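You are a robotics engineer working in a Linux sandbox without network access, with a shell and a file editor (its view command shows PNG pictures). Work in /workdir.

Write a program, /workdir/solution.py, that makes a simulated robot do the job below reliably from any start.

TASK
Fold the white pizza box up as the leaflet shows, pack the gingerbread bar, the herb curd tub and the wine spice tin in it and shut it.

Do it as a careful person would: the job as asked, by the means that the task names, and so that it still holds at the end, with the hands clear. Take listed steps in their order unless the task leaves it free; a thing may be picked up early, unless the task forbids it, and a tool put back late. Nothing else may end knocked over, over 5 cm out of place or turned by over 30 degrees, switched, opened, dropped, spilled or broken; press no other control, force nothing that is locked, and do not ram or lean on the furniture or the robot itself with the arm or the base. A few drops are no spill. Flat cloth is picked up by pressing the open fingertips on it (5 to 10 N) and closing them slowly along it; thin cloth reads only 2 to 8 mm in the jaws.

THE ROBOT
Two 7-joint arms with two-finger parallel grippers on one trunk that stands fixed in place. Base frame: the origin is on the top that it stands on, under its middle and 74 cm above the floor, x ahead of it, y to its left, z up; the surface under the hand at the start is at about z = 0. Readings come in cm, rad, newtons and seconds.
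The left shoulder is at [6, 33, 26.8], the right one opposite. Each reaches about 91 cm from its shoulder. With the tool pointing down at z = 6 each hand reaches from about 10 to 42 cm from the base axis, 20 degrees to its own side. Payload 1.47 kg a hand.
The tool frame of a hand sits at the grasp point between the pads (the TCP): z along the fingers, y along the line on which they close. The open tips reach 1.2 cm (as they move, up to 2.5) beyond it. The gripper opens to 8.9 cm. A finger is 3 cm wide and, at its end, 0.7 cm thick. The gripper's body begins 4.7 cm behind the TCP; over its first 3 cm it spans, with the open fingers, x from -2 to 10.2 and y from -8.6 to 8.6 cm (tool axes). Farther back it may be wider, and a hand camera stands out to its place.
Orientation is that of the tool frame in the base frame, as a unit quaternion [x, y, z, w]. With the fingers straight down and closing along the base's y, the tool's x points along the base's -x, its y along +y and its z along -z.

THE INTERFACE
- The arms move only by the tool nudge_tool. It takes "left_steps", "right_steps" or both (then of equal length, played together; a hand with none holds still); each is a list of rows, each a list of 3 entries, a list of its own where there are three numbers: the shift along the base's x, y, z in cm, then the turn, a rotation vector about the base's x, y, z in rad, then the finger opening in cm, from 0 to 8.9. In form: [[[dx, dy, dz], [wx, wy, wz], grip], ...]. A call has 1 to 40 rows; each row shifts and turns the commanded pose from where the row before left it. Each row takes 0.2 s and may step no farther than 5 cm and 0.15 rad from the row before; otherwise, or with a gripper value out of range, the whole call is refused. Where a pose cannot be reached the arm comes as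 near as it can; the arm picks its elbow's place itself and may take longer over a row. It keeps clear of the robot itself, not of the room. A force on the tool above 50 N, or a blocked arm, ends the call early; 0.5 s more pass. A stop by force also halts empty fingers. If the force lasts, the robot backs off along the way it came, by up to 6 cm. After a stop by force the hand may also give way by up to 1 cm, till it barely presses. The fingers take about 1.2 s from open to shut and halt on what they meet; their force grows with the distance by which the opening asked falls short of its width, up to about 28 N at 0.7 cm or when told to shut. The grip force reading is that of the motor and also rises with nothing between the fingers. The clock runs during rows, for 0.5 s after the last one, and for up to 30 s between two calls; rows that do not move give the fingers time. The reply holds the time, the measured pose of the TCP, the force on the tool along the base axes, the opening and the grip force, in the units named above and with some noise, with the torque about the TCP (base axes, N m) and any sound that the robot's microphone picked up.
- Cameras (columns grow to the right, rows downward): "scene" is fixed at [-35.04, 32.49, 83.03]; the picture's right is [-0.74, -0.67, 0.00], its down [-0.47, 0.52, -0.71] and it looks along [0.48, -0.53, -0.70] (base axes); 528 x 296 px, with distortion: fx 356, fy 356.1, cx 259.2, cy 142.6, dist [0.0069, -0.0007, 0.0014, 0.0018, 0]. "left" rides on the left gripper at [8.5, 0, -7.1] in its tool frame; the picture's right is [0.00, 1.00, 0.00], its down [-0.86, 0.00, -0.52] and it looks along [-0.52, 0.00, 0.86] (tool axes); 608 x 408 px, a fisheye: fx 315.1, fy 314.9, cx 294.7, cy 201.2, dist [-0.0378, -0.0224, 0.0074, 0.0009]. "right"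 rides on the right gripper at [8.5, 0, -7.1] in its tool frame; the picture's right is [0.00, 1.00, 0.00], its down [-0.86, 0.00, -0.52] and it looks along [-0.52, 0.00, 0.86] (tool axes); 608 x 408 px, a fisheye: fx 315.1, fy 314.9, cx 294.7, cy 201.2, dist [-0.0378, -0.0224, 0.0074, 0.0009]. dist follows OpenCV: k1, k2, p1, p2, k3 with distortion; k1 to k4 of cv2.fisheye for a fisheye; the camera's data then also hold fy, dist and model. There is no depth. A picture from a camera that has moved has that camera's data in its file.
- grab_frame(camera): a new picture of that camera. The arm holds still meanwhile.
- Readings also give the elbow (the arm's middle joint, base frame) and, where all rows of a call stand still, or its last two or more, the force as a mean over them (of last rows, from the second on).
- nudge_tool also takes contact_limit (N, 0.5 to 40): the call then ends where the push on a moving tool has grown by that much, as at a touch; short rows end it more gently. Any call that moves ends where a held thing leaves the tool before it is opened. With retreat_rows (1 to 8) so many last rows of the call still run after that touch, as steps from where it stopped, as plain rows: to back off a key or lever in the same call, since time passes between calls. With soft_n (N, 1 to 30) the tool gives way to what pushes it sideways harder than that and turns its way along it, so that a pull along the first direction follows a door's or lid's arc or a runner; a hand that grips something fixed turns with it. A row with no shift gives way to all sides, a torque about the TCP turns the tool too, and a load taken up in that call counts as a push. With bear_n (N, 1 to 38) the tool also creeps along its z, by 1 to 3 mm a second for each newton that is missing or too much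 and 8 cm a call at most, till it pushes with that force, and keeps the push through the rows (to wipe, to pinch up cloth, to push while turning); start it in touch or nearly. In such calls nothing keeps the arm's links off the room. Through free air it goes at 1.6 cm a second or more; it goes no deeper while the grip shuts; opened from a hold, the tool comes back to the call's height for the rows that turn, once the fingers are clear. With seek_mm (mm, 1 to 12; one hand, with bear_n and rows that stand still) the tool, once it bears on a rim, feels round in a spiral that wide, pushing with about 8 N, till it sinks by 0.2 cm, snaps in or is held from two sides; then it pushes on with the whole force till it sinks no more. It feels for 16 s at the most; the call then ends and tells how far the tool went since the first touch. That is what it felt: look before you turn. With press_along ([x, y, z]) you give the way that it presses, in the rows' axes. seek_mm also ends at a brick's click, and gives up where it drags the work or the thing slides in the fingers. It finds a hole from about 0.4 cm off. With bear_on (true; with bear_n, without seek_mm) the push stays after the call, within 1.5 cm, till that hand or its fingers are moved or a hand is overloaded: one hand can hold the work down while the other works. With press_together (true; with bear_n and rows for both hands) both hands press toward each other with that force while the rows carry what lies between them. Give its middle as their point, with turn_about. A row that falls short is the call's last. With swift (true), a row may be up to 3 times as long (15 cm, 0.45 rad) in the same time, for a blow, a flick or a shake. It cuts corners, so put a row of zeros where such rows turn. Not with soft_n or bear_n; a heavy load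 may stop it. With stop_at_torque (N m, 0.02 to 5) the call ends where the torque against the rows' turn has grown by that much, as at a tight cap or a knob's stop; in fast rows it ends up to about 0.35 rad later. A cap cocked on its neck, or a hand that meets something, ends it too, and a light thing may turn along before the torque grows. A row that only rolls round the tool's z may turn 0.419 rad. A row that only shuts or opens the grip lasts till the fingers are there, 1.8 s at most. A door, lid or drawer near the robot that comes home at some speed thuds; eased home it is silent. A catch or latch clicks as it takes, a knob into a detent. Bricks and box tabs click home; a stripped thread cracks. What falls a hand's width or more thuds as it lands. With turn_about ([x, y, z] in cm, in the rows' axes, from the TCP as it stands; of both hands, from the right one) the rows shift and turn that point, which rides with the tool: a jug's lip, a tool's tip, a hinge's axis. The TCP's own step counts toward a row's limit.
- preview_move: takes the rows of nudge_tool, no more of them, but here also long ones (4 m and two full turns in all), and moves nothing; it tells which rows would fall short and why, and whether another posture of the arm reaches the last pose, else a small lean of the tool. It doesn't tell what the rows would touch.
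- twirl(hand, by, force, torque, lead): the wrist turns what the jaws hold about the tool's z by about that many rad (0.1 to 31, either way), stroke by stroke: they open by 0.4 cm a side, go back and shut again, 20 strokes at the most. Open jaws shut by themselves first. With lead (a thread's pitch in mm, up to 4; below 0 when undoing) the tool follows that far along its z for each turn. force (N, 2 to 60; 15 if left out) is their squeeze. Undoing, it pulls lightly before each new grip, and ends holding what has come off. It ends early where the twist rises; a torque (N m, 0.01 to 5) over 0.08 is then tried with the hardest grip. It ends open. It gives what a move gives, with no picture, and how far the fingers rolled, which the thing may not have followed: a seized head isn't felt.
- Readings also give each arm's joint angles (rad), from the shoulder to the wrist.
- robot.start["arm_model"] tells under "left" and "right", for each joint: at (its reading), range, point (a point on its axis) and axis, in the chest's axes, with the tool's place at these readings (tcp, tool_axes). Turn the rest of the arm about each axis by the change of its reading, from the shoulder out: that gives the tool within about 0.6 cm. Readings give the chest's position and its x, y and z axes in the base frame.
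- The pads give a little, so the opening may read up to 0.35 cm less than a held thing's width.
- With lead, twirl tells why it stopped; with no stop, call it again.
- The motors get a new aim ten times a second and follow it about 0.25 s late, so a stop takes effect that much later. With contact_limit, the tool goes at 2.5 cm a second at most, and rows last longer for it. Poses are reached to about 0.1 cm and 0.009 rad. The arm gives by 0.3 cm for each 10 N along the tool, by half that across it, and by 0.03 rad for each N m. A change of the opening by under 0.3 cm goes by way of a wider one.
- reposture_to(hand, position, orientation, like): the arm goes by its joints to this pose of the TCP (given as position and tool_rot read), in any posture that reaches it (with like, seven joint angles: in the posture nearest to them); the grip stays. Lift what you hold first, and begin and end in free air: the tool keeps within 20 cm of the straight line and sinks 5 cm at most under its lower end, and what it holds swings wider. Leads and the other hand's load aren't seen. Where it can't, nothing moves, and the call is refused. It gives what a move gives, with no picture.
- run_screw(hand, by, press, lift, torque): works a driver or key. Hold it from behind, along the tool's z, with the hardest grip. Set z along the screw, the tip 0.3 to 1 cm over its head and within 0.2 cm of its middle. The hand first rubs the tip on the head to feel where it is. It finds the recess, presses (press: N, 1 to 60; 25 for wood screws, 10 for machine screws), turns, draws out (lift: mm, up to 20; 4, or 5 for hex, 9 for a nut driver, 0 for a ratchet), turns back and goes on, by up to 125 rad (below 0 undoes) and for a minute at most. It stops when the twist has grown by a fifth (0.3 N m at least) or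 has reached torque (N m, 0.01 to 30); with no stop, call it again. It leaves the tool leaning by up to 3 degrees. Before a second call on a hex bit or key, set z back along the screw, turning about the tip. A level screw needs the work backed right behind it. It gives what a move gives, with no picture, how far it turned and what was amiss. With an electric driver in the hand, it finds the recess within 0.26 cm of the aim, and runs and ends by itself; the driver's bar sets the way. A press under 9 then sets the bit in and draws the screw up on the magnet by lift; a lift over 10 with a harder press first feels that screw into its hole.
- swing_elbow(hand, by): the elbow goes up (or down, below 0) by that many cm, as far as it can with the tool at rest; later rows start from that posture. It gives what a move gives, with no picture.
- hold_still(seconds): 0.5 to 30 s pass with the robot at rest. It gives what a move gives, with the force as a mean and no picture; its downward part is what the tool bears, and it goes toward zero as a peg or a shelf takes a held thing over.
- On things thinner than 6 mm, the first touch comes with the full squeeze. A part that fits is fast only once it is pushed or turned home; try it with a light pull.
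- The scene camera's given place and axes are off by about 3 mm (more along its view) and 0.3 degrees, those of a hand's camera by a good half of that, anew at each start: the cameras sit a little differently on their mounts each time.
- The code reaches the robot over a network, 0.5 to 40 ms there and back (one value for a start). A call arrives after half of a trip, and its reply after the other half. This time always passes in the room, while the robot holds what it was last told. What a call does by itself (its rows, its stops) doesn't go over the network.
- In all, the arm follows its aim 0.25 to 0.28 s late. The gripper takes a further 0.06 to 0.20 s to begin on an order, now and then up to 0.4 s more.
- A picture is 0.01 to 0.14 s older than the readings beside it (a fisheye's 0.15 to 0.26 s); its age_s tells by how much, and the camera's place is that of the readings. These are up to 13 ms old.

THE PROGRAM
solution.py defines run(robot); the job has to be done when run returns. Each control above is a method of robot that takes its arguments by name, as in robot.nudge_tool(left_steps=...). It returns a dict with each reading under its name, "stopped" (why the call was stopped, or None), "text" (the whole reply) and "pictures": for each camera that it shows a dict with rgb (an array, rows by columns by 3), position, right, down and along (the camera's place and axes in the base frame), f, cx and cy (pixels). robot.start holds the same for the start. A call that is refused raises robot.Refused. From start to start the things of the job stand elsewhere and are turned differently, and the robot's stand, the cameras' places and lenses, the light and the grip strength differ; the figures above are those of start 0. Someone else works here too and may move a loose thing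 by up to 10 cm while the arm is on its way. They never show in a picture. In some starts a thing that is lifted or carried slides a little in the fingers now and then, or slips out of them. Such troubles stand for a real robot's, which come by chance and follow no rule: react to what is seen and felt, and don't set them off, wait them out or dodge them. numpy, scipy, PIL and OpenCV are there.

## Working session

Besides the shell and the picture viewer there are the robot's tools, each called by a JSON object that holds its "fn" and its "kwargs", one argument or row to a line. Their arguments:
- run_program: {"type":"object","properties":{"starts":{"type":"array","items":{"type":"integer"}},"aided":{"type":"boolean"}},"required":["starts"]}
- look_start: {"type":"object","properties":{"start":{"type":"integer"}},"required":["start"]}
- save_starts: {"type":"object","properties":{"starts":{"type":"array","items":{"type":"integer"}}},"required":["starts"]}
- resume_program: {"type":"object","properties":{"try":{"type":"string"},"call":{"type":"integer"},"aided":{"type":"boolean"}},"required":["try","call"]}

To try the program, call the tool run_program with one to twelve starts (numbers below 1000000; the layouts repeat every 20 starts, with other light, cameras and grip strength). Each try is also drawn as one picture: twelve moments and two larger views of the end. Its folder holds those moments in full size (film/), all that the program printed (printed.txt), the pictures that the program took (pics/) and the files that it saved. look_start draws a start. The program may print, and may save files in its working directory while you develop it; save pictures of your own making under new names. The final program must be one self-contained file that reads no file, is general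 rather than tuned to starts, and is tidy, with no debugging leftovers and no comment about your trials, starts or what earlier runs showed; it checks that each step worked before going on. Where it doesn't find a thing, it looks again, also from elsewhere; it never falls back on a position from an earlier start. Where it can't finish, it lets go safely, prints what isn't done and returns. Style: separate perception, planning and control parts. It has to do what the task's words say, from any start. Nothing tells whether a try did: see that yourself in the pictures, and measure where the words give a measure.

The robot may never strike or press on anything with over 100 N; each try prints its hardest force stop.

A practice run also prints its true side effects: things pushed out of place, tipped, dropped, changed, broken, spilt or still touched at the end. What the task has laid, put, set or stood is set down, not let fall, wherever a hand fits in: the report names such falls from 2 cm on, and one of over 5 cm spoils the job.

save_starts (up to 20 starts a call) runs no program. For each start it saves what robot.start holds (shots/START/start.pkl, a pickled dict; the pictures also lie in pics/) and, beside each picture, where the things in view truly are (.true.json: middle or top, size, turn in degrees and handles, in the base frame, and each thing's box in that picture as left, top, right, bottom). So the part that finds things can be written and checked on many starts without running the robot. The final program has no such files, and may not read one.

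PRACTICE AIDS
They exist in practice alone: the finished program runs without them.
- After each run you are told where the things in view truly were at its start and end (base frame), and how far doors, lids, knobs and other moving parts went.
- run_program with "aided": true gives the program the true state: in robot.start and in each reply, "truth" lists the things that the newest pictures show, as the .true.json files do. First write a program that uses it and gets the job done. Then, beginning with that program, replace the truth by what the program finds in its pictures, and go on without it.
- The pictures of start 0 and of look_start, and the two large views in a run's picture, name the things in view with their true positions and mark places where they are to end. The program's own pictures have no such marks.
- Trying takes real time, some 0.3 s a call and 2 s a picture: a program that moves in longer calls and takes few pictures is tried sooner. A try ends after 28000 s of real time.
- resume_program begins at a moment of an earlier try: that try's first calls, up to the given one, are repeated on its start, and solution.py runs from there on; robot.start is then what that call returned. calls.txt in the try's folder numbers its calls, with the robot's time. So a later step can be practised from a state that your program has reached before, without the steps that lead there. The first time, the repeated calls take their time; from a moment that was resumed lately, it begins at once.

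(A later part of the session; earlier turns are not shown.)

```bash
cd /workdir; cat src/40*.py
```

```text
# ======================================================================================
# Planning: what one hand can do to the box, in the box frame
# ======================================================================================

class Motion:
    """Its keys are the ways that span it, from the one it hovers at to the one it leaves at.

    It may touch the panels in touches, and cost is what speaks against it at any place.
    """
    keys = ()
    touches = ()
    cost = 0.0


def slope(angle):
    """The direction that rises from Y by this angle."""
    return vec(0, cos(angle), sin(angle))


def lid_point(back, lid, along, inward=0.0):
    """A point so far along the lid from its hinge, and so far off its inner face."""
    return (vec(0, END_Y, CARD / 2) + WALL * slope(back) + along * slope(back + lid)
            + inward * slope(back + lid + 90))


def finger_corner(point, rotation, toward):
    """The way that puts on a point the wide edge of the closed fingers that faces a direction."""
    return tip_at(point, rotation, along=FINGER_THICKNESS * np.sign(rotation[:, 1] @ toward))


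class Press(Motion):
    """Closed fingers that hold a flat panel down."""

    def __init__(self, x, y, camera, lean=0 * Z):
        rotation = down(camera, lean)
        lowest = PAD_HALF_WIDTH * abs(rotation[2, 0]) + FINGER_THICKNESS * abs(rotation[2, 1])
        self.contact = tip_at(vec(x, y, CARD + lowest), rotation)
        self.keys = [self.contact.backed(8), self.contact]
        self.cost = length(lean) / 40


class PadStroke(Motion):
    """The pad of the outer finger at a panel's free edge, in the plane across a hinge."""

    def __init__(self, hinge, outward, camera):
        self.hinge, self.outward = hinge, outward
        self.rotation = down(camera, 6 * outward)

    def at(self, out, up, grip):
        along = np.sign(self.rotation[:, 1] @ self.outward) * grip / 2
        return tip_at(self.hinge + out * self.outward + up * Z, self.rotation, grip, along=along)


class Peel(PadStroke):
    """Pushes on the edge of a flat panel and lifts it by friction, which breaks its crease.

    The arc lists the angles that the edge goes through, with the slack that it is given there.
    """

    def __init__(self, hinge, outward, camera, reach, grip, push, arc, touches):
        super().__init__(hinge, outward, camera)
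        self.reach, self.grip, self.push, self.arc, self.touches = reach, grip, push, arc, touches
        self.start = reach + 0.9
        self.keys = [self.at(self.start, 8, grip), self.at(self.start, 0, grip),
                     self.lift(reach - 1, 0)[-1], self.at(self.start, 8, grip)]

    def lift(self, out, up):
        return [self.at((out + slack) * cos(angle), up + (out + slack) * sin(angle), self.grip)
                for angle, slack in self.arc]

    def leave(self):
        return [self.at(self.reach - 0.9, 3.8, self.grip), self.at(self.start, 3.6, self.grip)]


def side_peel(sx, y, camera):
    arc = ((4, 0), (14, -0.1), (28, -0.1), (42, -0.05), (52, 0))
    return Peel(vec(sx * SIDE_X, y, 0), sx * X, camera, WALL, 4.5, 14, arc, [side_of(sx)])


def front_peel(x, camera):
    arc = ((3, 0), (10, 0), (20, 0.05), (30, 0.1), (40, 0.15), (50, 0.25), (60, 0.3))
    return Peel(vec(x, -13.85, 0), -Y, camera, 5.15, 5.0, 12, arc, FRONT)


class SideFold(PadStroke):
    """Takes a lifted side far past upright, so that it springs back to upright."""

    def __init__(self, sx, y, camera):
        super().__init__(vec(sx * SIDE_X, y, 0), sx * X, camera)
        self.touches = [side_of(sx), ear_of(sx, -1), ear_of(sx, 1)]
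        self.rise = [self.at(out, up, 3.5) for out, up in (
            (5.6, 0.55), (4.6, 0.55), (4.15, 1.2), (3.75, 1.8), (3.35, 2.3), (2.8, 2.8), (2.1, 3.1))]
        self.rise += [self.face(angle) for angle in (75, 90, 105, 120, 130, 140, 150, 158)]
        self.keys = [self.at(5.7, 8, 3.5), self.rise[0], self.face(90), self.face(165), self.at(1.2, 8, 2.5)]

    def face(self, angle):
        radius = 3.9 + 0.02 * max(angle - 158, 0)
        return self.at(radius * cos(angle) + 0.15 * sin(angle),
                       0.15 + radius * sin(angle) - 0.15 * cos(angle), 2.5)


class EarFold(Motion):
    """Closed fingers that swing an ear far in, so that it springs back to square."""

    def __init__(self, sx, sy, camera, now):
        self.sx, self.sy, self.rotation = sx, sy, down(camera)
        self.touches = [ear_of(sx, sy), side_of(sx)]
        self.cost = abs(camera @ Y)
        self.swing = [self.at(angle) for angle in np.arange(163, min(now, 60) - 26, -11)[::-1]]
        self.release = [self.at(angle) for angle in (147, 129, 111, 93, 75)]
        self.keys = [self.swing[0].shifted(6.5 * Z), self.swing[0], self.at(70), self.swing[-1],
                     self.at(75).shifted(6.5 * Z)]

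    def at(self, angle):
        along = cos(angle) * self.sy * Y - sin(angle) * self.sx * X
        behind = sin(angle) * self.sy * Y + cos(angle) * self.sx * X
        clear = np.abs(behind @ self.rotation) @ (PAD_HALF_WIDTH, FINGER_THICKNESS, 0) + CARD / 2
        return tip_at(vec(self.sx * SIDE_X, self.sy * EAR_Y, 1.2) + 4 * along + clear * behind, self.rotation)


class FrontRoll(Motion):
    """The narrow side of the closed fingers rolls the front wall over the ears, into its slots."""

    touches = [*FRONT, ear_of(-1, -1), ear_of(1, -1)]

    def __init__(self, sx, tilt):
        def at(x, out, up, lean, edge, tilted=0):
            rotation = down(-Y, -lean * Y + tilted * X)
            return tip_at(vec(sx * x, -END_Y - out, up), rotation, across=edge * PAD_HALF_WIDTH)

        self.cost = abs(tilt) / 40
        self.rise = [at(4.4, out, up, 8, -1, tilt) for out, up in (
            (11.85, 0.45), (9.6, 0.45), (9, 1.8), (8.3, 3.1), (6.6, 5), (4.3, 6.4))]
        self.rise += [at(3, 1.5, 7.2, 8, -1, tilt), at(2, -1, 7.6, 8, -1)]
        self.roll = [at(1, -2.6, 7.3, 10, -1), at(1, -3.9, 6.4, 12, -1)]
        self.roll += [at(1, out, up, lean, 1) for out, up, lean in (
            (-3.7, 5.7, 12), (-3.6, 4.6, 10), (-3.2, 3.3, 6), (-2.5, 2.3, 2), (-2.6, 1.6, 0),
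            (-2.7, 0.8, 0), (-2.6, 0.42, 0))]
        self.shove = [at(1, out, 0.42, 0, 1) for out in (-1.6, -0.6, -0.1, 0.4)]
        self.leave = [at(1, -2.5, 0.8, 0, 1), at(1, -3.5, 4, 0, 1), at(1, -3.5, 7, 6, 1)]
        self.keys = [self.rise[0].shifted(7 * Z), self.rise[0], self.rise[-1], self.roll[2],
                     self.roll[3], self.roll[-1], self.on_rim(sx, 8)]

    @staticmethod
    def on_rim(x, height):
        return tip_at(vec(x, -8.2, height), down(-Y))


def tilted(way, tilt):
    """A way that rides with the tray as that is tipped onto its front edge."""
    return way.carried(turn_about(-8.8 * Y, X, tilt))


class SideGrip(Motion):
    """Pinches an upright side from above, to slide the box."""

    def __init__(self, sx, y, camera):
        self.grasp = tip_at(vec(sx * SIDE_X, y, 2.2), down(camera))
        self.keys = [self.grasp.shifted(6 * Z).opened(3.5), self.grasp.opened(3.5)]
        self.touches = [side_of(sx)]
        self.cost = abs(y) / 20


class TrayTilt(Motion):
    """Pinches the front wall to tip the tray, which lifts the flap, and then holds the base."""

    TILT = 20

    def __init__(self, sx, camera):
        fingers = -cos(10) * Z - sin(10) * sx * X
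        self.grasp = tip_at(vec(4.5 * sx, -8.3, 1.6), pointing(fingers, camera))
        self.above = self.grasp.shifted(6 * Z).opened(3.5)
        self.press = Press(0, 0, camera, 4 * Y)
        self.keys = [self.above, self.grasp.opened(3.5), tilted(self.grasp, self.TILT), self.press.contact]
        self.touches = FrontRoll.touches


class FlapGrip(Motion):
    """Pinches the flap from its free edge, and with it sets the back wall, the lid and the flap.

    A stance is the three angles. The hand is skewed sideways, so that it passes the other one.
    """

    touches = ["lid", "flap", wing_of(-1), wing_of(1)]

    def __init__(self, skew, camera, capture, stances, tilt=0):
        self.skew, self.camera, self.stances, self.tilt = skew, camera, stances, tilt
        self.opening = 7.0 if tilt else 5.0
        self.capture = capture
        self.grasp = tilted(self.at(capture), tilt)
        self.cost = abs(abs(skew) - 25) / 30
        self.keys = [self.grasp.backed(7).opened(self.opening), self.grasp.opened(self.opening),
                     *map(self.at, stances), self.at(stances[-1]).backed(7).opened(4)]

    def at(self, stance, slack=0.0):
        back, lid, flap = stance
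        edge = slope(back + lid + flap)
        point = (lid_point(back, lid, LID + slack) + (1.2 + 0.75 * abs(sin(self.skew))) * edge
                 + 2 * np.sign(self.skew) * X)
        return tip_at(point, pointing(-cos(self.skew) * edge - sin(self.skew) * X, self.camera))


class WingGrip(Motion):
    """Pinches a wing of the raised lid and rolls it far in."""

    def __init__(self, sx, sense, back, lid, now):
        self.sx, self.sense, self.back, self.lid = sx, sense, back, lid
        self.touches = [wing_of(sx), "lid", "flap"]
        self.cost = 0.3 * (sense > 0)
        first = max(35, now)
        self.grasp = self.at(first)
        self.roll = [self.at(angle) for angle in stages(first, 125, 7)]
        self.release = [self.at(angle) for angle in (110, 95, 80, 68)]
        self.keys = [self.grasp.backed(6).opened(6.5), self.grasp.opened(6.5), self.at(80),
                     self.roll[-1], self.release[-1].backed(7).opened(2.5)]

    def at(self, angle):
        across = cos(angle) * self.sx * X + sin(angle) * slope(self.back + self.lid + 90)
        fingers = -cos(48) * slope(self.back + self.lid) - sin(48) * across
        point = lid_point(self.back, self.lid, 8.7) + self.sx * WING_X * X + 2.4 * across
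        return tip_at(point, pointing(fingers, self.sense * across))


class WingPeg(Motion):
    """One of two closed hands that squeeze the wings and carry the lid until they are inside.

    A stance is the angles of the back wall and the lid, and how far the hands pull ahead of
    them, which keeps the back wall upright so that the wings pass the back ears.
    """

    STANCES = ((55, 30, 0.4), (72, 42, 1.0), (86, 52, 1.6), (90, 62, 2.0), (90, 73, 2.2))

    def __init__(self, sx, back, lid, camera_out, lean):
        self.sx, self.start = sx, (back, lid, 0)
        self.sense, self.cost = (1, abs(lean) / 60) if camera_out else (-1, 0.5 + abs(lean) / 60)
        self.rotation = spin(X, -lean) @ down(self.sense * sx * X, (5 if camera_out else 10) * sx * X)
        self.touches = ["lid", "flap", wing_of(sx), side_of(sx)]
        self.beside = self.at(self.start, 10.8)
        self.keys = [self.beside.shifted(5 * Z), self.beside, self.at(self.start), self.at(self.STANCES[1]),
                     self.at(self.STANCES[-1], 9.8), self.at(self.STANCES[-1], 9.8).shifted(7 * Z)]

    def at(self, stance, out=7.15):
        back, lid, pull = stance
        point = lid_point(back, lid, 10.5, 2.0) + self.sx * out * X - pull * Y
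        return tip_at(point, self.rotation, across=-self.sense * PAD_HALF_WIDTH)


def closing_lid_point(ajar, along, outward=0.0):
    """A point along the lid, and off it, as it stands ajar by an angle on the upright back wall."""
    return vec(0, 8.85, 4.95) + along * slope(180 - ajar) + outward * slope(90 - ajar)


class LidFinger(Motion):
    """Closed fingers that press the lid down."""

    touches = [*LID_CHAIN, wing_of(-1), wing_of(1)]

    def __init__(self, camera, lean, ajar, along):
        self.rotation = down(camera, 12 * Y + lean * X)
        self.ajar, self.along, self.cost = ajar, along, abs(lean) / 20
        self.keys = [self.at(ajar, 5), self.at(min(ajar, 10)), self.at(8, 7)]

    def at(self, ajar, off=0.0):
        lift = PAD_HALF_WIDTH * abs(self.rotation[2, 0]) * Z
        return finger_corner(closing_lid_point(ajar, self.along, off) + lift, self.rotation, -Y)


class FlapFinger(Motion):
    """Closed fingers that fold the flap under the lid and guide it behind the front wall."""

    touches = ["lid", "flap", *FRONT]

    def __init__(self, camera, lean):
        self.rotation = down(camera, -12 * Y + lean * X)
        self.cost = abs(lean) / 40
        self.keys = [self.at(22, 20, 4), self.at(22, 85), self.at(12, 88),
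                     self.at(12, 88).shifted(7 * Z - 5 * Y)]

    def at(self, ajar, droop, off=0.0):
        point = (closing_lid_point(ajar, LID) + 2.9 * slope(180 + droop) + (0.15 + off) * slope(90 + droop)
                 + 1.1 * np.clip((droop - 45) / 40, 0, 1) * Y)
        return finger_corner(np.maximum(point, (-np.inf, -np.inf, 5.7)), self.rotation, Y)


def grasp_on(good, pitch):
    """The way that grips a good, in the good's frame, leaning by pitch toward the camera."""
    height = max(good.grasp_height, 0.3 + PAD_HALF_WIDTH * abs(sin(pitch)))
    point = height * Z + (height - good.height / 2) * np.tan(np.radians(pitch)) * X
    return tip_at(point, down(X, pitch * X), good.width)


class Berthing(Motion):
    """Sets a good down at its berth in the box."""

    def __init__(self, good, turn, pitch):
        grasp = grasp_on(good, pitch).carried(pose(spin(Z, turn), good.berth)).opened(good.width + 0.8)
        self.keys = [grasp.shifted(7 * Z), grasp]
        self.cost = abs(pitch) / 30


# ======================================================================================
# Planning: the steps of the leaflet
# ======================================================================================

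class Step(namedtuple("Step", "name action casts shapes outcomes doubts")):
    """One thing to do to the box.

    A cast is one choice of (hand, motion) pairs that does it, by the action of that name. Shapes
    are folds that the box goes through, outcomes those it may be left in (the wanted one first),
    and doubts the spreads of the angles that are measured afterwards.
    """


def either_way(workers, helpers):
    return [((hand, worker), (other(hand), helper))
            for worker in workers for helper in helpers for hand in HANDS]


def either_hand(motions):
    return [((hand, motion),) for motion in motions for hand in HANDS]


def holders(spots, leans=(0 * Z,)):
    return [Press(x, y, camera, lean) for x, y in spots for lean in leans for camera in (X, -X, Y, -Y)]


def side_step(sx, box):
    """A flat side is peeled off the table first, with the holder in line with the push."""
    name, casts = side_of(sx), []
    if box.angles[name] < 9:
        for y in (-4.5, 0, 4.5):
            helpers = holders([(-sx * x, 0.8 * y) for x in (1.5, 3)], [-sx * a * X for a in (8, 18)])
            casts += either_way([side_peel(sx, y, s * Y) for s in SIGNS], helpers)
        return Step(f"lift the {name}", "peel", casts, [{name: 10}, {name: 52}],
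                    [{name: 19}, {}], {name: 12})
    for y in (-4.5, 4.5):
        spots = [(-sx * x, -np.sign(y) * across) for x, across in ((5.5, 1), (4.5, 4), (2.5, 5))]
        helpers = holders(spots, [0 * Z, -10 * sx * X, -10 * np.sign(y) * Y])
        casts += either_way([SideFold(sx, y, s * Y) for s in SIGNS], helpers)
    return Step(f"fold up the {name}", "fold_side", casts, [{name: 10}, {name: 60}, {name: 140}],
                [{name: 92}, {name: 55}, {}], {name: 10})


def ear_step(sx, sy, box):
    name = ear_of(sx, sy)
    workers = [EarFold(sx, sy, camera, box.angles[name]) for camera in (X, -X, Y, -Y)]
    helpers = holders([(0, -6.5 * sy), (0, -11 * sy), (-4 * sx, -5 * sy)])
    return Step(f"fold in the {name}", "fold_ear", either_way(workers, helpers), [{}],
                [{name: 82}, {}], {name: 12, side_of(sx): 4})


def front_folds(*angles):
    return dict(zip(FRONT, angles))


def front_step(box):
    """The flat front wall is curled first, so that the fingers can get under it."""
    if box.height_of("inner wall") < 0.9:
        casts = [cast for sx in SIGNS for cast in either_way(
            [front_peel(4.4 * sx, s * X) for s in SIGNS], holders([(3.5 * sx, 0), (3.5 * sx, 5)]))]
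        return Step("lift the front wall", "peel", casts, [front_folds(5, 40, 0)],
                    [front_folds(2, 8, 8), {}], front_folds(3, 8, 8))
    casts = [cast for sx in SIGNS for cast in either_way(
        [FrontRoll(sx, tilt) for tilt in (-8, 0, 8)],
        holders([(0, 7.5), (-2 * sx, 7.5)], [0 * Z, 10 * Y, 15 * X, -15 * X]))]
    return Step("roll the front wall into its slots", "roll_front", casts,
                [front_folds(10, 0, 0), front_folds(50, 10, 10), front_folds(90, 20, 20)],
                [front_folds(90, 83, 96), front_folds(70, 45, 45), front_folds(30, 15, 15), {}],
                front_folds(8, 8, 8))


def lid_folds(*angles):
    return dict(zip(LID_CHAIN, angles))


def flap_grips(capture, stances, skews, tilt=0):
    return [FlapGrip(s * skew, camera, capture, stances, tilt)
            for skew in skews for s in SIGNS for camera in (X, -X)]


def lid_holders():
    return holders([(-3, -3), (3, -3)], [0 * Z, -10 * Y, 10 * X, -10 * X])


def lid_step(box):
    """While the lid lies flat, the tray is tipped so that the other hand can take the flap."""
    back, lid, flap = box.stance
    if box.height_of("flap") < 6:
        workers = flap_grips((back - 5, lid - 4, 34), [(25, 10, 15), (55, 16, 5), (28, 6, 0)],
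                             (0, 10, 25), TrayTilt.TILT)
        helpers = [TrayTilt(sx, s * X) for sx in SIGNS for s in SIGNS]
        return Step("lift the lid", "lift_lid", either_way(workers, helpers),
                    [lid_folds(6, 0), lid_folds(20, 0), lid_folds(55, 16)],
                    [lid_folds(22, 3, 0), {}], lid_folds(12, 6, 10))
    stances = [(55, 18, 0), (72, 22, -8), (88, 20, -15), (60, 16, -10), (40, 10, 0)]
    return Step("raise the back wall and the lid", "bend_lid",
                either_way(flap_grips(box.stance, stances, (10, 25, 40)), lid_holders()),
                [{}, lid_folds(55, 18), lid_folds(88, 20)], [lid_folds(39, 6, 0), {}], lid_folds(12, 8, 10))


def flap_step(box):
    stances = [(56, 48, -10), (38, 20, 30), (35, 14, 75), (34, 14, 115), (38, 19, 60)]
    return Step("crease the lid and fold in the flap", "bend_lid",
                either_way(flap_grips(box.stance, stances, (10, 25, 40)), lid_holders()),
                [{}, lid_folds(56, 48), lid_folds(34, 14)],
                [lid_folds(39, 15, 58), lid_folds(39, 15, 20), {}], lid_folds(8, 8, 15))


def wing_step(sx, box):
    name = wing_of(sx)
    workers = [WingGrip(sx, s, *box.stance[:2], box.angles[name]) for s in SIGNS]
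    return Step(f"fold in the {name}", "fold_wing", either_way(workers, lid_holders()), [{}],
                [{name: 64}, {name: 30}, {}], {name: 12, **lid_folds(5, 5)})


def berth_step(good, hand, pitches):
    casts = [((hand, Berthing(good, turn, pitch)),) for turn in (0, 180) for pitch in pitches]
    return Step(f"pack the {good.name}", None, casts, [{}], [{}], {})


HALF_SHUT = {**lid_folds(85, 66), wing_of(-1): 88, wing_of(1): 88}
SHUT = {**HALF_SHUT, **lid_folds(88, 92, 87)}


def closing_step(box):
    """The lid is lowered until its wings are inside, its flap is tucked in, and it is pressed."""
    if box.ajar > 45:
        pegs = [[WingPeg(sx, *box.stance[:2], camera_out, lean) for camera_out in (True, False)
                 for lean in (-25, -12, 0, 12, 25)] for sx in SIGNS]
        return Step("lower the lid with its wings inside", "lower_lid", either_way(*pegs),
                    [{}, lid_folds(72, 42), HALF_SHUT], [HALF_SHUT, lid_folds(50, 35), {}], lid_folds(8, 12, 12))
    if box.ajar < 14 and box.angles["flap"] > 78:
        pressers = [LidFinger(camera, lean, box.ajar, 12) for camera in (X, -X) for lean in (-12, 0, 12)]
        return Step("press the lid shut", "press_lid", either_hand(pressers), [{}], [SHUT, {}], lid_folds(4, 6))
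    guides = [FlapFinger(s * X, lean) for s in SIGNS for lean in (-20, -10, 0, 10, 20)]
    pressers = [LidFinger(s * X, lean, box.ajar, 5) for s in SIGNS for lean in (-12, 0, 12)]
    return Step("tuck in the flap", "tuck_flap", either_way(guides, pressers), [{}],
                [lid_folds(87, 83, 87), lid_folds(87, 75, 62), {}, lid_folds(45, 30)], lid_folds(4, 8, 8))


def sliding_casts(box):
    """The box is slid by a side that stands, or else by both hands that press on it."""
    standing = [sx for sx in SIGNS if abs(box.angles[side_of(sx)] - 90) < 15]
    if standing:
        return either_hand([SideGrip(sx, y, s * Y) for sx in standing for y in (0, -4, 4) for s in SIGNS])
    sides = [10.5 * sx for sx in SIGNS if box.angles[side_of(sx)] < 5]
    spots = [(x, y) for x in (-5, 5) for y in (-16, -11, -4, 4, 11, 20)] + [(x, y) for x in sides for y in (-11, -5, 0, 6)]
    presses = {spot: holders([spot]) for spot in spots}
    return [cast for a, b in itertools.combinations(spots, 2) if 11 <= abs(a[1] - b[1]) <= 24
            for cast in either_way(presses[a], presses[b])]


class Task(namedtuple("Task", "name next_step done")):
    """A line of the leaflet: next_step(box) gives what is to do for it, until done(box)."""


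def fold_task(name, next_step, least):
    return Task(f"folding the {name}", next_step, lambda box: box.angles[name] >= least)


FOLDING = [*(fold_task(side_of(sx), partial(side_step, sx), 84) for sx in SIGNS),
           *(fold_task(ear_of(sx, sy), partial(ear_step, sx, sy), 65) for sy in SIGNS for sx in SIGNS),
           Task("rolling the front wall", front_step, lambda box: sum(map(box.angles.get, FRONT)) > 245),
           fold_task("back wall", lid_step, 32),
           fold_task("flap", flap_step, 42),
           *(fold_task(wing_of(sx), partial(wing_step, sx), 48) for sx in SIGNS)]
CLOSING = Task("shutting the lid", closing_step, lambda box: box.ajar < 5)


def foreseen(box, tasks):
    """The steps that these tasks will take if all goes well, each with the box as it finds it."""
    steps = []
    for task in tasks:
        while not task.done(box):
            steps.append((task.next_step(box), box))
            box = box.folded(steps[-1][0].outcomes[0])
    return steps
```

```bash
cd /workdir; cat src/50*.py
```

```text
# ======================================================================================
# Planning: where the box is to lie, which hand does what, and how the hands get there
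# ======================================================================================

CLASH = 20.0


def penalty(gap, wanted):
    """The cost of a gap that is narrower than wanted; one that closes costs a CLASH more."""
    return 5 * np.maximum(wanted - gap, 0) ** 2 + CLASH * (gap < 0.1)


def beyond(value, soft, hard):
    """The cost of a value that passes a soft limit on its way to a hard one."""
    share = (value - soft) / (hard - soft)
    return 3 * np.maximum(share, 0) ** 2 + CLASH * (share > 1)


def ball_gap(first, second):
    """The least gap between two sets of balls, each given as centres and radii."""
    (a, a_radii), (b, b_radii) = first, second
    square = ((a * a).sum(-1)[..., :, None] + (b * b).sum(-1)[..., None, :]
              - 2 * a @ np.swapaxes(b, -1, -2))
    return (np.sqrt(np.abs(square)) - np.add.outer(a_radii, b_radii)).min((-1, -2))


def merged(balls):
    """One set of balls from the sets of several moments."""
    centres, radii = balls
    return centres.reshape(*centres.shape[:-3], -1, 3), np.tile(radii, centres.shape[-3])


def swept(ways):
    """The balls that a hand fills at any of these ways."""
    centres, radii = hand_balls([way.grip for way in ways])
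    return merged((apply(np.array([way.pose for way in ways]), centres), radii))


class Clearance:
    """Rates postures of the arms and places of the box: 0 is easy, and CLASH or more won't do."""

    def __init__(self, world, arms):
        self.world, self.arms = world, arms

    @staticmethod
    def strain(joints):
        """The cost of joints near their limits, and of a wrist that is nearly straight."""
        _, _, _, elbow, roll, pitch, turn = np.moveaxis(np.abs(joints), -1, 0)
        return (beyond(elbow, 2.85, 3.08) + beyond(roll, 1.7, 2.4) + beyond(turn, 2.6, 2.95)
                + beyond(pitch, 0.5, 0.2) + beyond(pitch, 2.1, 2.6))

    def in_room(self, hand, balls):
        """The cost of an arm's balls against the room and the robot's own stand."""
        (centres, radii), room = balls, self.world.room

        def gap(distance, part=slice(None)):
            return (distance(centres[..., part, :]) - radii[part]).min(-1)

        return (beyond(length((centres[..., Arm.WRIST, :] - self.arms[hand].shoulder)[..., :2]), 14, 9)
                + penalty(gap(room.leaflet_gap), 2) + penalty(gap(room.wall_gap), 2)
                + penalty(gap(room.mast_gap), 1.5) + penalty(gap(room.pedestal_gap, Arm.BEFORE_ELBOW), 1.5)
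                + penalty(gap(lambda points: points[..., 2], Arm.BEHIND_FINGERS), 1))

    def track(self, hand, ways, frames=np.eye(4)):
        """The cost of a run of ways, carried by each of the frames, and the balls at each way."""
        poses = frames[..., None, :, :] @ np.array([way.pose for way in ways])
        return self.run(hand, poses, [way.grip for way in ways])

    def run(self, hand, poses, grips):
        """The cost of going through a run of poses, and the balls at each of them."""
        joints, reached = self.arms[hand].solve(poses)
        balls = self.arms[hand].balls(joints, grips)
        cost = self.strain(joints) + self.in_room(hand, balls) + 3 * CLASH * ~reached
        jump = np.abs(np.diff(joints, axis=-2)).max((-1, -2), initial=0)
        return cost.max(-1) + CLASH * (jump > 2.6), balls

    def box_gap(self, balls):
        (centres, radii), box = balls, self.world.box
        if box is None:
            return np.full(centres.shape[:-2], np.inf)
        return (box.gap(apply(np.linalg.inv(box.frame), centres)) - radii).min(-1)

    def among_things(self, balls, but=None):
        """The cost of balls against the box and the loose goods, leaving out one of these."""
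        return penalty(self.box_gap(balls), 1) + sum(
            penalty(ball_gap(balls, good_balls(*each)), 0.8) for each in self.world.goods(but))

    def within_box(self, motion, shapes):
        """The cost of a motion against the panels that it is not meant to touch."""
        centres, radii = balls = swept(motion.keys)
        gaps = [(shape.gap(centres, motion.touches) - radii).min() for shape in shapes]
        if isinstance(motion, Press):
            gaps += [ball_gap(balls, good_balls(good, good.berth)) for good in self.world.packed]
        return penalty(min(gaps) + 0.4, 0.9)

    def lying(self, shape, frames):
        """The cost of the box against the room, and its outline as balls, for each frame.

        Card that lies flat slides under the robot's stand, but nothing may meet the leaflet.
        """
        room, outline = self.world.room, shape.outline()
        points = apply(frames, outline)
        stand, raised = np.minimum(room.mast_gap(points), room.pedestal_gap(points)), outline[:, 2] > 0.8
        cost = (penalty(np.minimum(room.leaflet_gap(points), room.wall_gap(points)).min(-1), 1.5)
                + penalty(stand[..., raised].min(-1, initial=9), 1.5)
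                + 0.1 * np.maximum(-stand.min(-1), 0) + 3 * ~room.on_top(points).all(-1))
        return cost, (points, np.full(len(outline), 0.8))

    def intruders(self, balls):
        """For each loose good, whether these balls come too near it."""
        flags = [ball_gap(balls, good_balls(*each)) < 0.7 for each in self.world.goods()]
        return np.stack(flags, -1) if flags else np.zeros(balls[0].shape[:-2] + (0,), bool)


def crowding(balls):
    """The cost of the balls of one hand or two against each other."""
    return penalty(ball_gap(*balls), 1.5) if len(balls) == 2 else np.zeros(balls[0][0].shape[:-2])


Slide = namedtuple("Slide", "cost cast places balls")
Plan = namedtuple("Plan", "cost cast slide in_the_way balls")


class Stager:
    """Chooses for a step its cast and the box's place, and how the box is slid there.

    Places are chosen from a grid before the robot, with an eye to the steps that are to follow.
    """

    SLIDE_COST = 2.5
    PARK_COST = 1.0
    GRID = grid(np.arange(12, 35, 2), np.arange(-24, 29, 4), np.arange(0, 360, 15))

    def __init__(self, clearance):
        self.clearance, self.world = clearance, clearance.world
        self.ratings = {}

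    def plan(self, step, later, may_slide):
        """Later is a list of the steps to come, each with the box as it will find it."""
        box = self.world.box
        places = box.place[None]
        costs, casts = self._rate(step, box, places)
        best, slide = 0, None
        if may_slide and box.ajar > 45:
            ahead = self._ahead(later)
            totals = self._rating(step, box) + ahead + self._effort(places, self.GRID)[0]
            nearest = self._effort(places, self.GRID)[0].argmin()
            if costs[0] + ahead[nearest] > totals.min():
                short = np.argsort(totals)[:40]
                places = np.vstack([places, self.GRID[short]])
                costs, casts = self._rate(step, box, places)
                best, slide = self._choose(places, costs + ahead[np.r_[nearest, short]])
        frame = on_table(places[best])
        balls = [self.clearance.lying(box.folded(shape), frame)[1] for shape in step.shapes]
        balls += [swept([key.carried(frame) for key in motion.keys]) for _, motion in casts[best]]
        balls += slide.balls if slide else []
        flags = np.any([self.clearance.intruders(each) for each in balls], 0)
        return Plan(costs[best] + (slide.cost if slide else 0), casts[best], slide,
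                    [good for (good, _), flag in zip(self.world.goods(), flags) if flag], balls)

    def _effort(self, starts, goals):
        """What it costs at least to slide the box from each start to each goal."""
        offsets = goals - starts[:, None]
        return self.SLIDE_COST + 0.025 * length(offsets[..., :2]) + 0.012 * np.abs(wrap(offsets[..., 2]))

    def _rating(self, step, box):
        """The cost of a step at each place of the grid; the box turns far only with its lid up."""
        if step.name not in self.ratings:
            near = np.abs(wrap(self.GRID[:, 2] - box.place[2])) <= (135 if box.height_of("flap") > 6 else 50)
            near[near] = self.clearance.lying(box, on_table(self.GRID[near]))[0] < CLASH
            self.ratings[step.name] = np.full(len(self.GRID), 10 * CLASH)
            self.ratings[step.name][near] = self._rate(step, box, self.GRID[near])[0]
        return self.ratings[step.name]

    def _ahead(self, later):
        """For each place of the grid, the least cost of all later steps from there."""
        ahead = np.zeros(len(self.GRID))
        for step, box in reversed(later):
            ahead = ahead + self._rating(step, box)
            if box.ajar > 45:
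                goals = np.argsort(ahead)[:100]
                ahead = np.minimum(ahead, (self._effort(self.GRID, self.GRID[goals]) + ahead[goals]).min(1))
        return ahead

    def _choose(self, places, costs):
        """The index of the best place, the first being the present one, and the slide to it."""
        totals = costs + self._effort(places[:1], places)[0]
        best, slide, least = 0, None, costs[0]
        for index in np.argsort(totals)[:20]:
            if totals[index] < least:
                candidate = self._slide(places[index])
                if totals[index] + candidate.cost < least:
                    best, slide, least = index, candidate, totals[index] + candidate.cost
        return best, slide

    def _rate(self, step, box, places):
        """For each place, the cost of the best cast of a step, and that cast.

        The two arms are tested against each other only where all else is hopeful.
        """
        clearance, frames = self.clearance, on_table(places)
        shapes = [box.folded(shape) for shape in step.shapes]
        lying = [clearance.lying(shape, frames) for shape in shapes]
        covered = np.any([clearance.intruders(balls) for _, balls in lying], 0)
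        casts, cast_costs = self._handy(step.casts, shapes)
        tracks, met = {}, {}
        for role in {role for cast in casts for role in cast}:
            tracks[role], balls = clearance.track(role[0], role[1].keys, frames)
            met[role] = covered | clearance.intruders(merged(balls))
        bounds = cast_costs[:, None] + np.max([cost for cost, _ in lying], 0) + [
            sum(tracks[role] for role in cast) + self.PARK_COST * np.any([met[role] for role in cast], 0).sum(-1)
            for cast in casts]
        costs, chosen = np.full(len(places), np.inf), bounds.argmin(0)
        hopeful = (bounds < bounds.min() + 8) | (np.arange(len(places)) == 0)
        for index in np.argsort(bounds.min(1)):
            at = np.flatnonzero(hopeful[index] & (bounds[index] < costs - 0.1))
            if len(at):
                exact = bounds[index, at] + crowding([merged(clearance.track(hand, motion.keys, frames[at])[1])
                                                      for hand, motion in casts[index]])
                chosen[at[exact < costs[at]]] = index
                costs[at] = np.minimum(costs[at], exact)
        return np.where(np.isinf(costs), bounds.min(0) + CLASH, costs), [casts[index] for index in chosen]

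    def _handy(self, casts, shapes):
        """The casts whose hands best fit the box and each other, and their costs at any place."""
        motions = {motion for cast in casts for _, motion in cast}
        own = {motion: motion.cost + self.clearance.within_box(motion, shapes) for motion in motions}
        hands = {motion: swept(motion.keys) for motion in motions}
        costs = np.array([sum(own[motion] for _, motion in cast) for cast in casts])
        kept = costs + [crowding([hands[motion] for _, motion in cast]) for cast in casts] < costs.min() + 6
        kept |= not kept.any()
        return list(itertools.compress(casts, kept)), costs[kept]

    def _slide(self, goal):
        """The best way to slide the box to a place, straight or in a bow."""
        clearance, box = self.clearance, self.world.box
        share = np.linspace(0, 1, 13)[:, None]
        bows = grid((0, -4, 4), (0, -8, 8), (0, -15, 15))
        offset = np.r_[goal[:2] - box.place[:2], wrap(goal[2] - box.place[2])]
        paths = box.place + share * offset + bows[:, None] * np.sin(np.pi * share)
        lying, (outlines, radii) = clearance.lying(box, on_table(paths))
        costs = (np.maximum(lying - lying[:, :1], 0).max(1) + np.abs(bows) @ (0.04, 0.04, 0.02)
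                 + self.PARK_COST * clearance.intruders((outlines, radii)).any(1).sum(-1))
        kept = np.argsort(costs)[:3]
        frames = on_table(paths[kept, ::3])
        casts, cast_costs = self._handy(sliding_casts(box), [box])
        tracks, arms = {}, {}
        for role in {role for cast in casts for role in cast}:
            hand, motion = role
            ends = clearance.track(hand, motion.keys, frames[0, [0, -1]])[0].max()
            along, arms[role] = clearance.run(hand, frames @ motion.keys[-1].pose, 0)
            tracks[role] = np.maximum(ends, along)
        totals = [costs[kept] + cost + sum(tracks[role] for role in cast)
                  + crowding([arms[role] for role in cast]).max(1) for cast, cost in zip(casts, cast_costs)]
        cast, path = np.unravel_index(np.argmin(totals), np.shape(totals))
        return Slide(totals[cast][path], casts[cast], paths[kept[path]], [merged((outlines[kept[path]], radii))])


Route = namedtuple("Route", "cost lift joints drop")
Pick = namedtuple("Pick", "cost hand yaw pitch")
Carry = namedtuple("Carry", "cost hand grasp path release")


class Router:
    """Finds the ways of one hand through the air, past the balls of the other arm."""

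    LOW, HIGH = 3.2, 6.0

    def __init__(self, clearance):
        self.clearance, self.world, self.arms = clearance, clearance.world, clearance.arms

    def _passing(self, hand, balls, obstacle, but=None):
        return (self.clearance.in_room(hand, balls) + self.clearance.among_things(balls, but)
                + penalty(ball_gap(balls, obstacle), 2.5))

    def routes(self, hand, joints, start, goal, obstacle):
        """Routes, the best first: straight to lift, by the joints to drop, and straight to goal."""
        arm, grip = self.arms[hand], max(start.grip, goal.grip)
        outward = np.sign(arm.shoulder[1]) * Y

        def legs(end):
            yield 0.0, end, arm.solve(end.pose)[0]
            for offset in (8 * Z, 18 * Z, 8 * Z + 12 * outward, 10 * Z - 8 * X, 10 * Z + 8 * X):
                poses = between(end.pose, end.shifted(offset).pose, 4)
                cost, balls = self.clearance.run(hand, poses, grip)
                cost += 0.05 * length(offset) + self._passing(hand, balls, obstacle).max()
                yield cost, end.shifted(offset), arm.solve(poses[-1])[0]

        routes = []
        for (up, lift, first), (down_, drop, last) in itertools.product(list(legs(start)), list(legs(goal))):
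            path = np.linspace(joints if lift is start else first, last, 17)[1:-1]
            tips = arm.links(path)[1][:, :3, 3]
            a, b = lift.pose[:3, 3], drop.pose[:3, 3]
            off_line = length(tips[:, None] - np.linspace(a, b, 20)).min(1).max()
            costs = self._passing(hand, arm.balls(path, grip), obstacle)
            cost = (up + down_ + costs.max() + costs.mean() + beyond(off_line, 15, 20) / 4
                    + beyond(min(a[2], b[2]) - tips[:, 2].min(), 3, 5) / 4)
            routes.append(Route(cost, lift, last, drop))
        return sorted(routes, key=lambda route: route.cost)

    def viewpoint(self, hand, target, obstacle):
        """A way from which the hand's camera looks down on a target from the hand's own side."""
        side = np.sign(self.arms[hand].shoulder[1])
        offsets = grid((0, -5, 5, 10, 16), (22, 16, 10, 0, -10), (45, 52))
        ways = [viewing(target + offset * (1, side, 1), target, -side * Y) for offset in offsets]
        costs, (centres, radii) = self.clearance.run(hand, np.array([[way.pose] for way in ways]), 0)
        costs = costs + self._passing(hand, (centres[:, 0], radii + 1.5), obstacle)
        return ways[np.argmin(costs + 0.1 * length(offsets - offsets[0]))]

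    def picks(self, good):
        """The ways to take hold of a good where it stands, the best first."""
        place, picks = self.world.loose[good.name], []
        yaws = place[2] + (vec(0, 180) if good is BAR else np.arange(0, 360, 15))
        frames = on_table(grid(place[:1], place[1:2], yaws))
        for hand, pitch in itertools.product(HANDS, (0, -12, 12, -24, 24)):
            grasp = grasp_on(good, pitch).opened(good.width + 2.5)
            costs, balls = self.clearance.track(hand, [grasp.shifted(7 * Z), grasp], frames)
            costs = costs + self.clearance.among_things(merged(balls), good) + abs(pitch) / 30
            costs += 0.02 * length(place[:2] - self.arms[hand].shoulder[:2])
            picks += [Pick(cost, hand, yaw, pitch) for cost, yaw in zip(costs, yaws)]
        return sorted(picks)

    def parking_spots(self, good, needed):
        """Free spots far out on the good's side of the table, clear of the needed balls."""
        room, place = self.world.room, self.world.loose[good.name]
        spots = grid(np.arange(14, 55, 4), np.sign(place[1]) * np.arange(24, 62, 4), [0])
        balls = spots[:, None] + Z, vec(good.length / 2)
        others = [good_balls(*each) for each in self.world.goods(good)]
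        others += [self.clearance.lying(self.world.box, self.world.box.frame)[1], room.stand_balls(), *needed]
        gaps = np.min([ball_gap(balls, each) for each in others] + [room.leaflet_gap(spots) - 8], 0)
        reach = np.min([length(spots - arm.shoulder * (1, 1, 0)) for arm in self.arms.values()], 0)
        costs = (penalty(gaps / 3, 2) + CLASH * ~room.on_top(spots, 8) + beyond(reach, 28, 20)
                 + 0.1 * np.maximum(52 - np.abs(spots[:, 1]), 0) + 0.02 * length(spots[:, :2] - place[:2]))
        return spots[np.argsort(costs)[:4]]

    def carry(self, good, picks, goals, floor, obstacles):
        """The best way to carry a good to one of the goals; it is lifted no higher than needed."""
        return min((self._carry(good, pick, goal, floor, obstacles[pick.hand]) for pick in picks for goal in goals),
                   key=lambda carry: carry.cost)

    def _carry(self, good, pick, goal, floor, obstacle):
        start = np.r_[self.world.loose[good.name][:2], pick.yaw]
        share, turn = np.linspace(0, 1, 25)[:, None], wrap(goal[2] - pick.yaw)
        bows = grid((0, -7, 7, 14, 22), (0, -8, 8), (turn, turn - np.copysign(360, turn)))
        paths = start + share * (goal - start) * (1, 1, 0) + bows[:, None] * np.hstack(
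            [np.sin(np.pi * share)] * 2 + [np.clip(1.5 * share - 0.1, 0, 1)])
        frames, grasp = shift(self.LOW * Z) @ on_table(paths), grasp_on(good, pick.pitch)
        rim = good_rim(good)
        near = self.clearance.box_gap((apply(frames, rim), 0)) < 2.5
        frames[..., 2, 3] += (self.HIGH - self.LOW) * maximum_filter1d(near, 3, axis=1)
        costs, balls = self.clearance.run(pick.hand, frames @ grasp.pose, good.width)
        load, room = apply(frames, rim), self.world.room
        passing = (self._passing(pick.hand, balls, obstacle, good) + penalty(self.clearance.box_gap((load, 0)), 0.7)
                   + penalty(np.minimum.reduce([room.leaflet_gap(load), room.mast_gap(load),
                                                room.pedestal_gap(load)]).min(-1), 2))
        costs = pick.cost + costs + passing.max(1) + np.abs(bows) @ (0.03, 0.03, 0.005) + 0.1 * near.sum(1)
        best = costs.argmin()
        return Carry(costs[best], pick.hand, grasp.carried(on_table(start)),
                     [grasp.carried(frame).opened(0) for frame in frames[best]],
                     grasp.carried(shift(floor * Z) @ on_table(paths[best, -1])))
```

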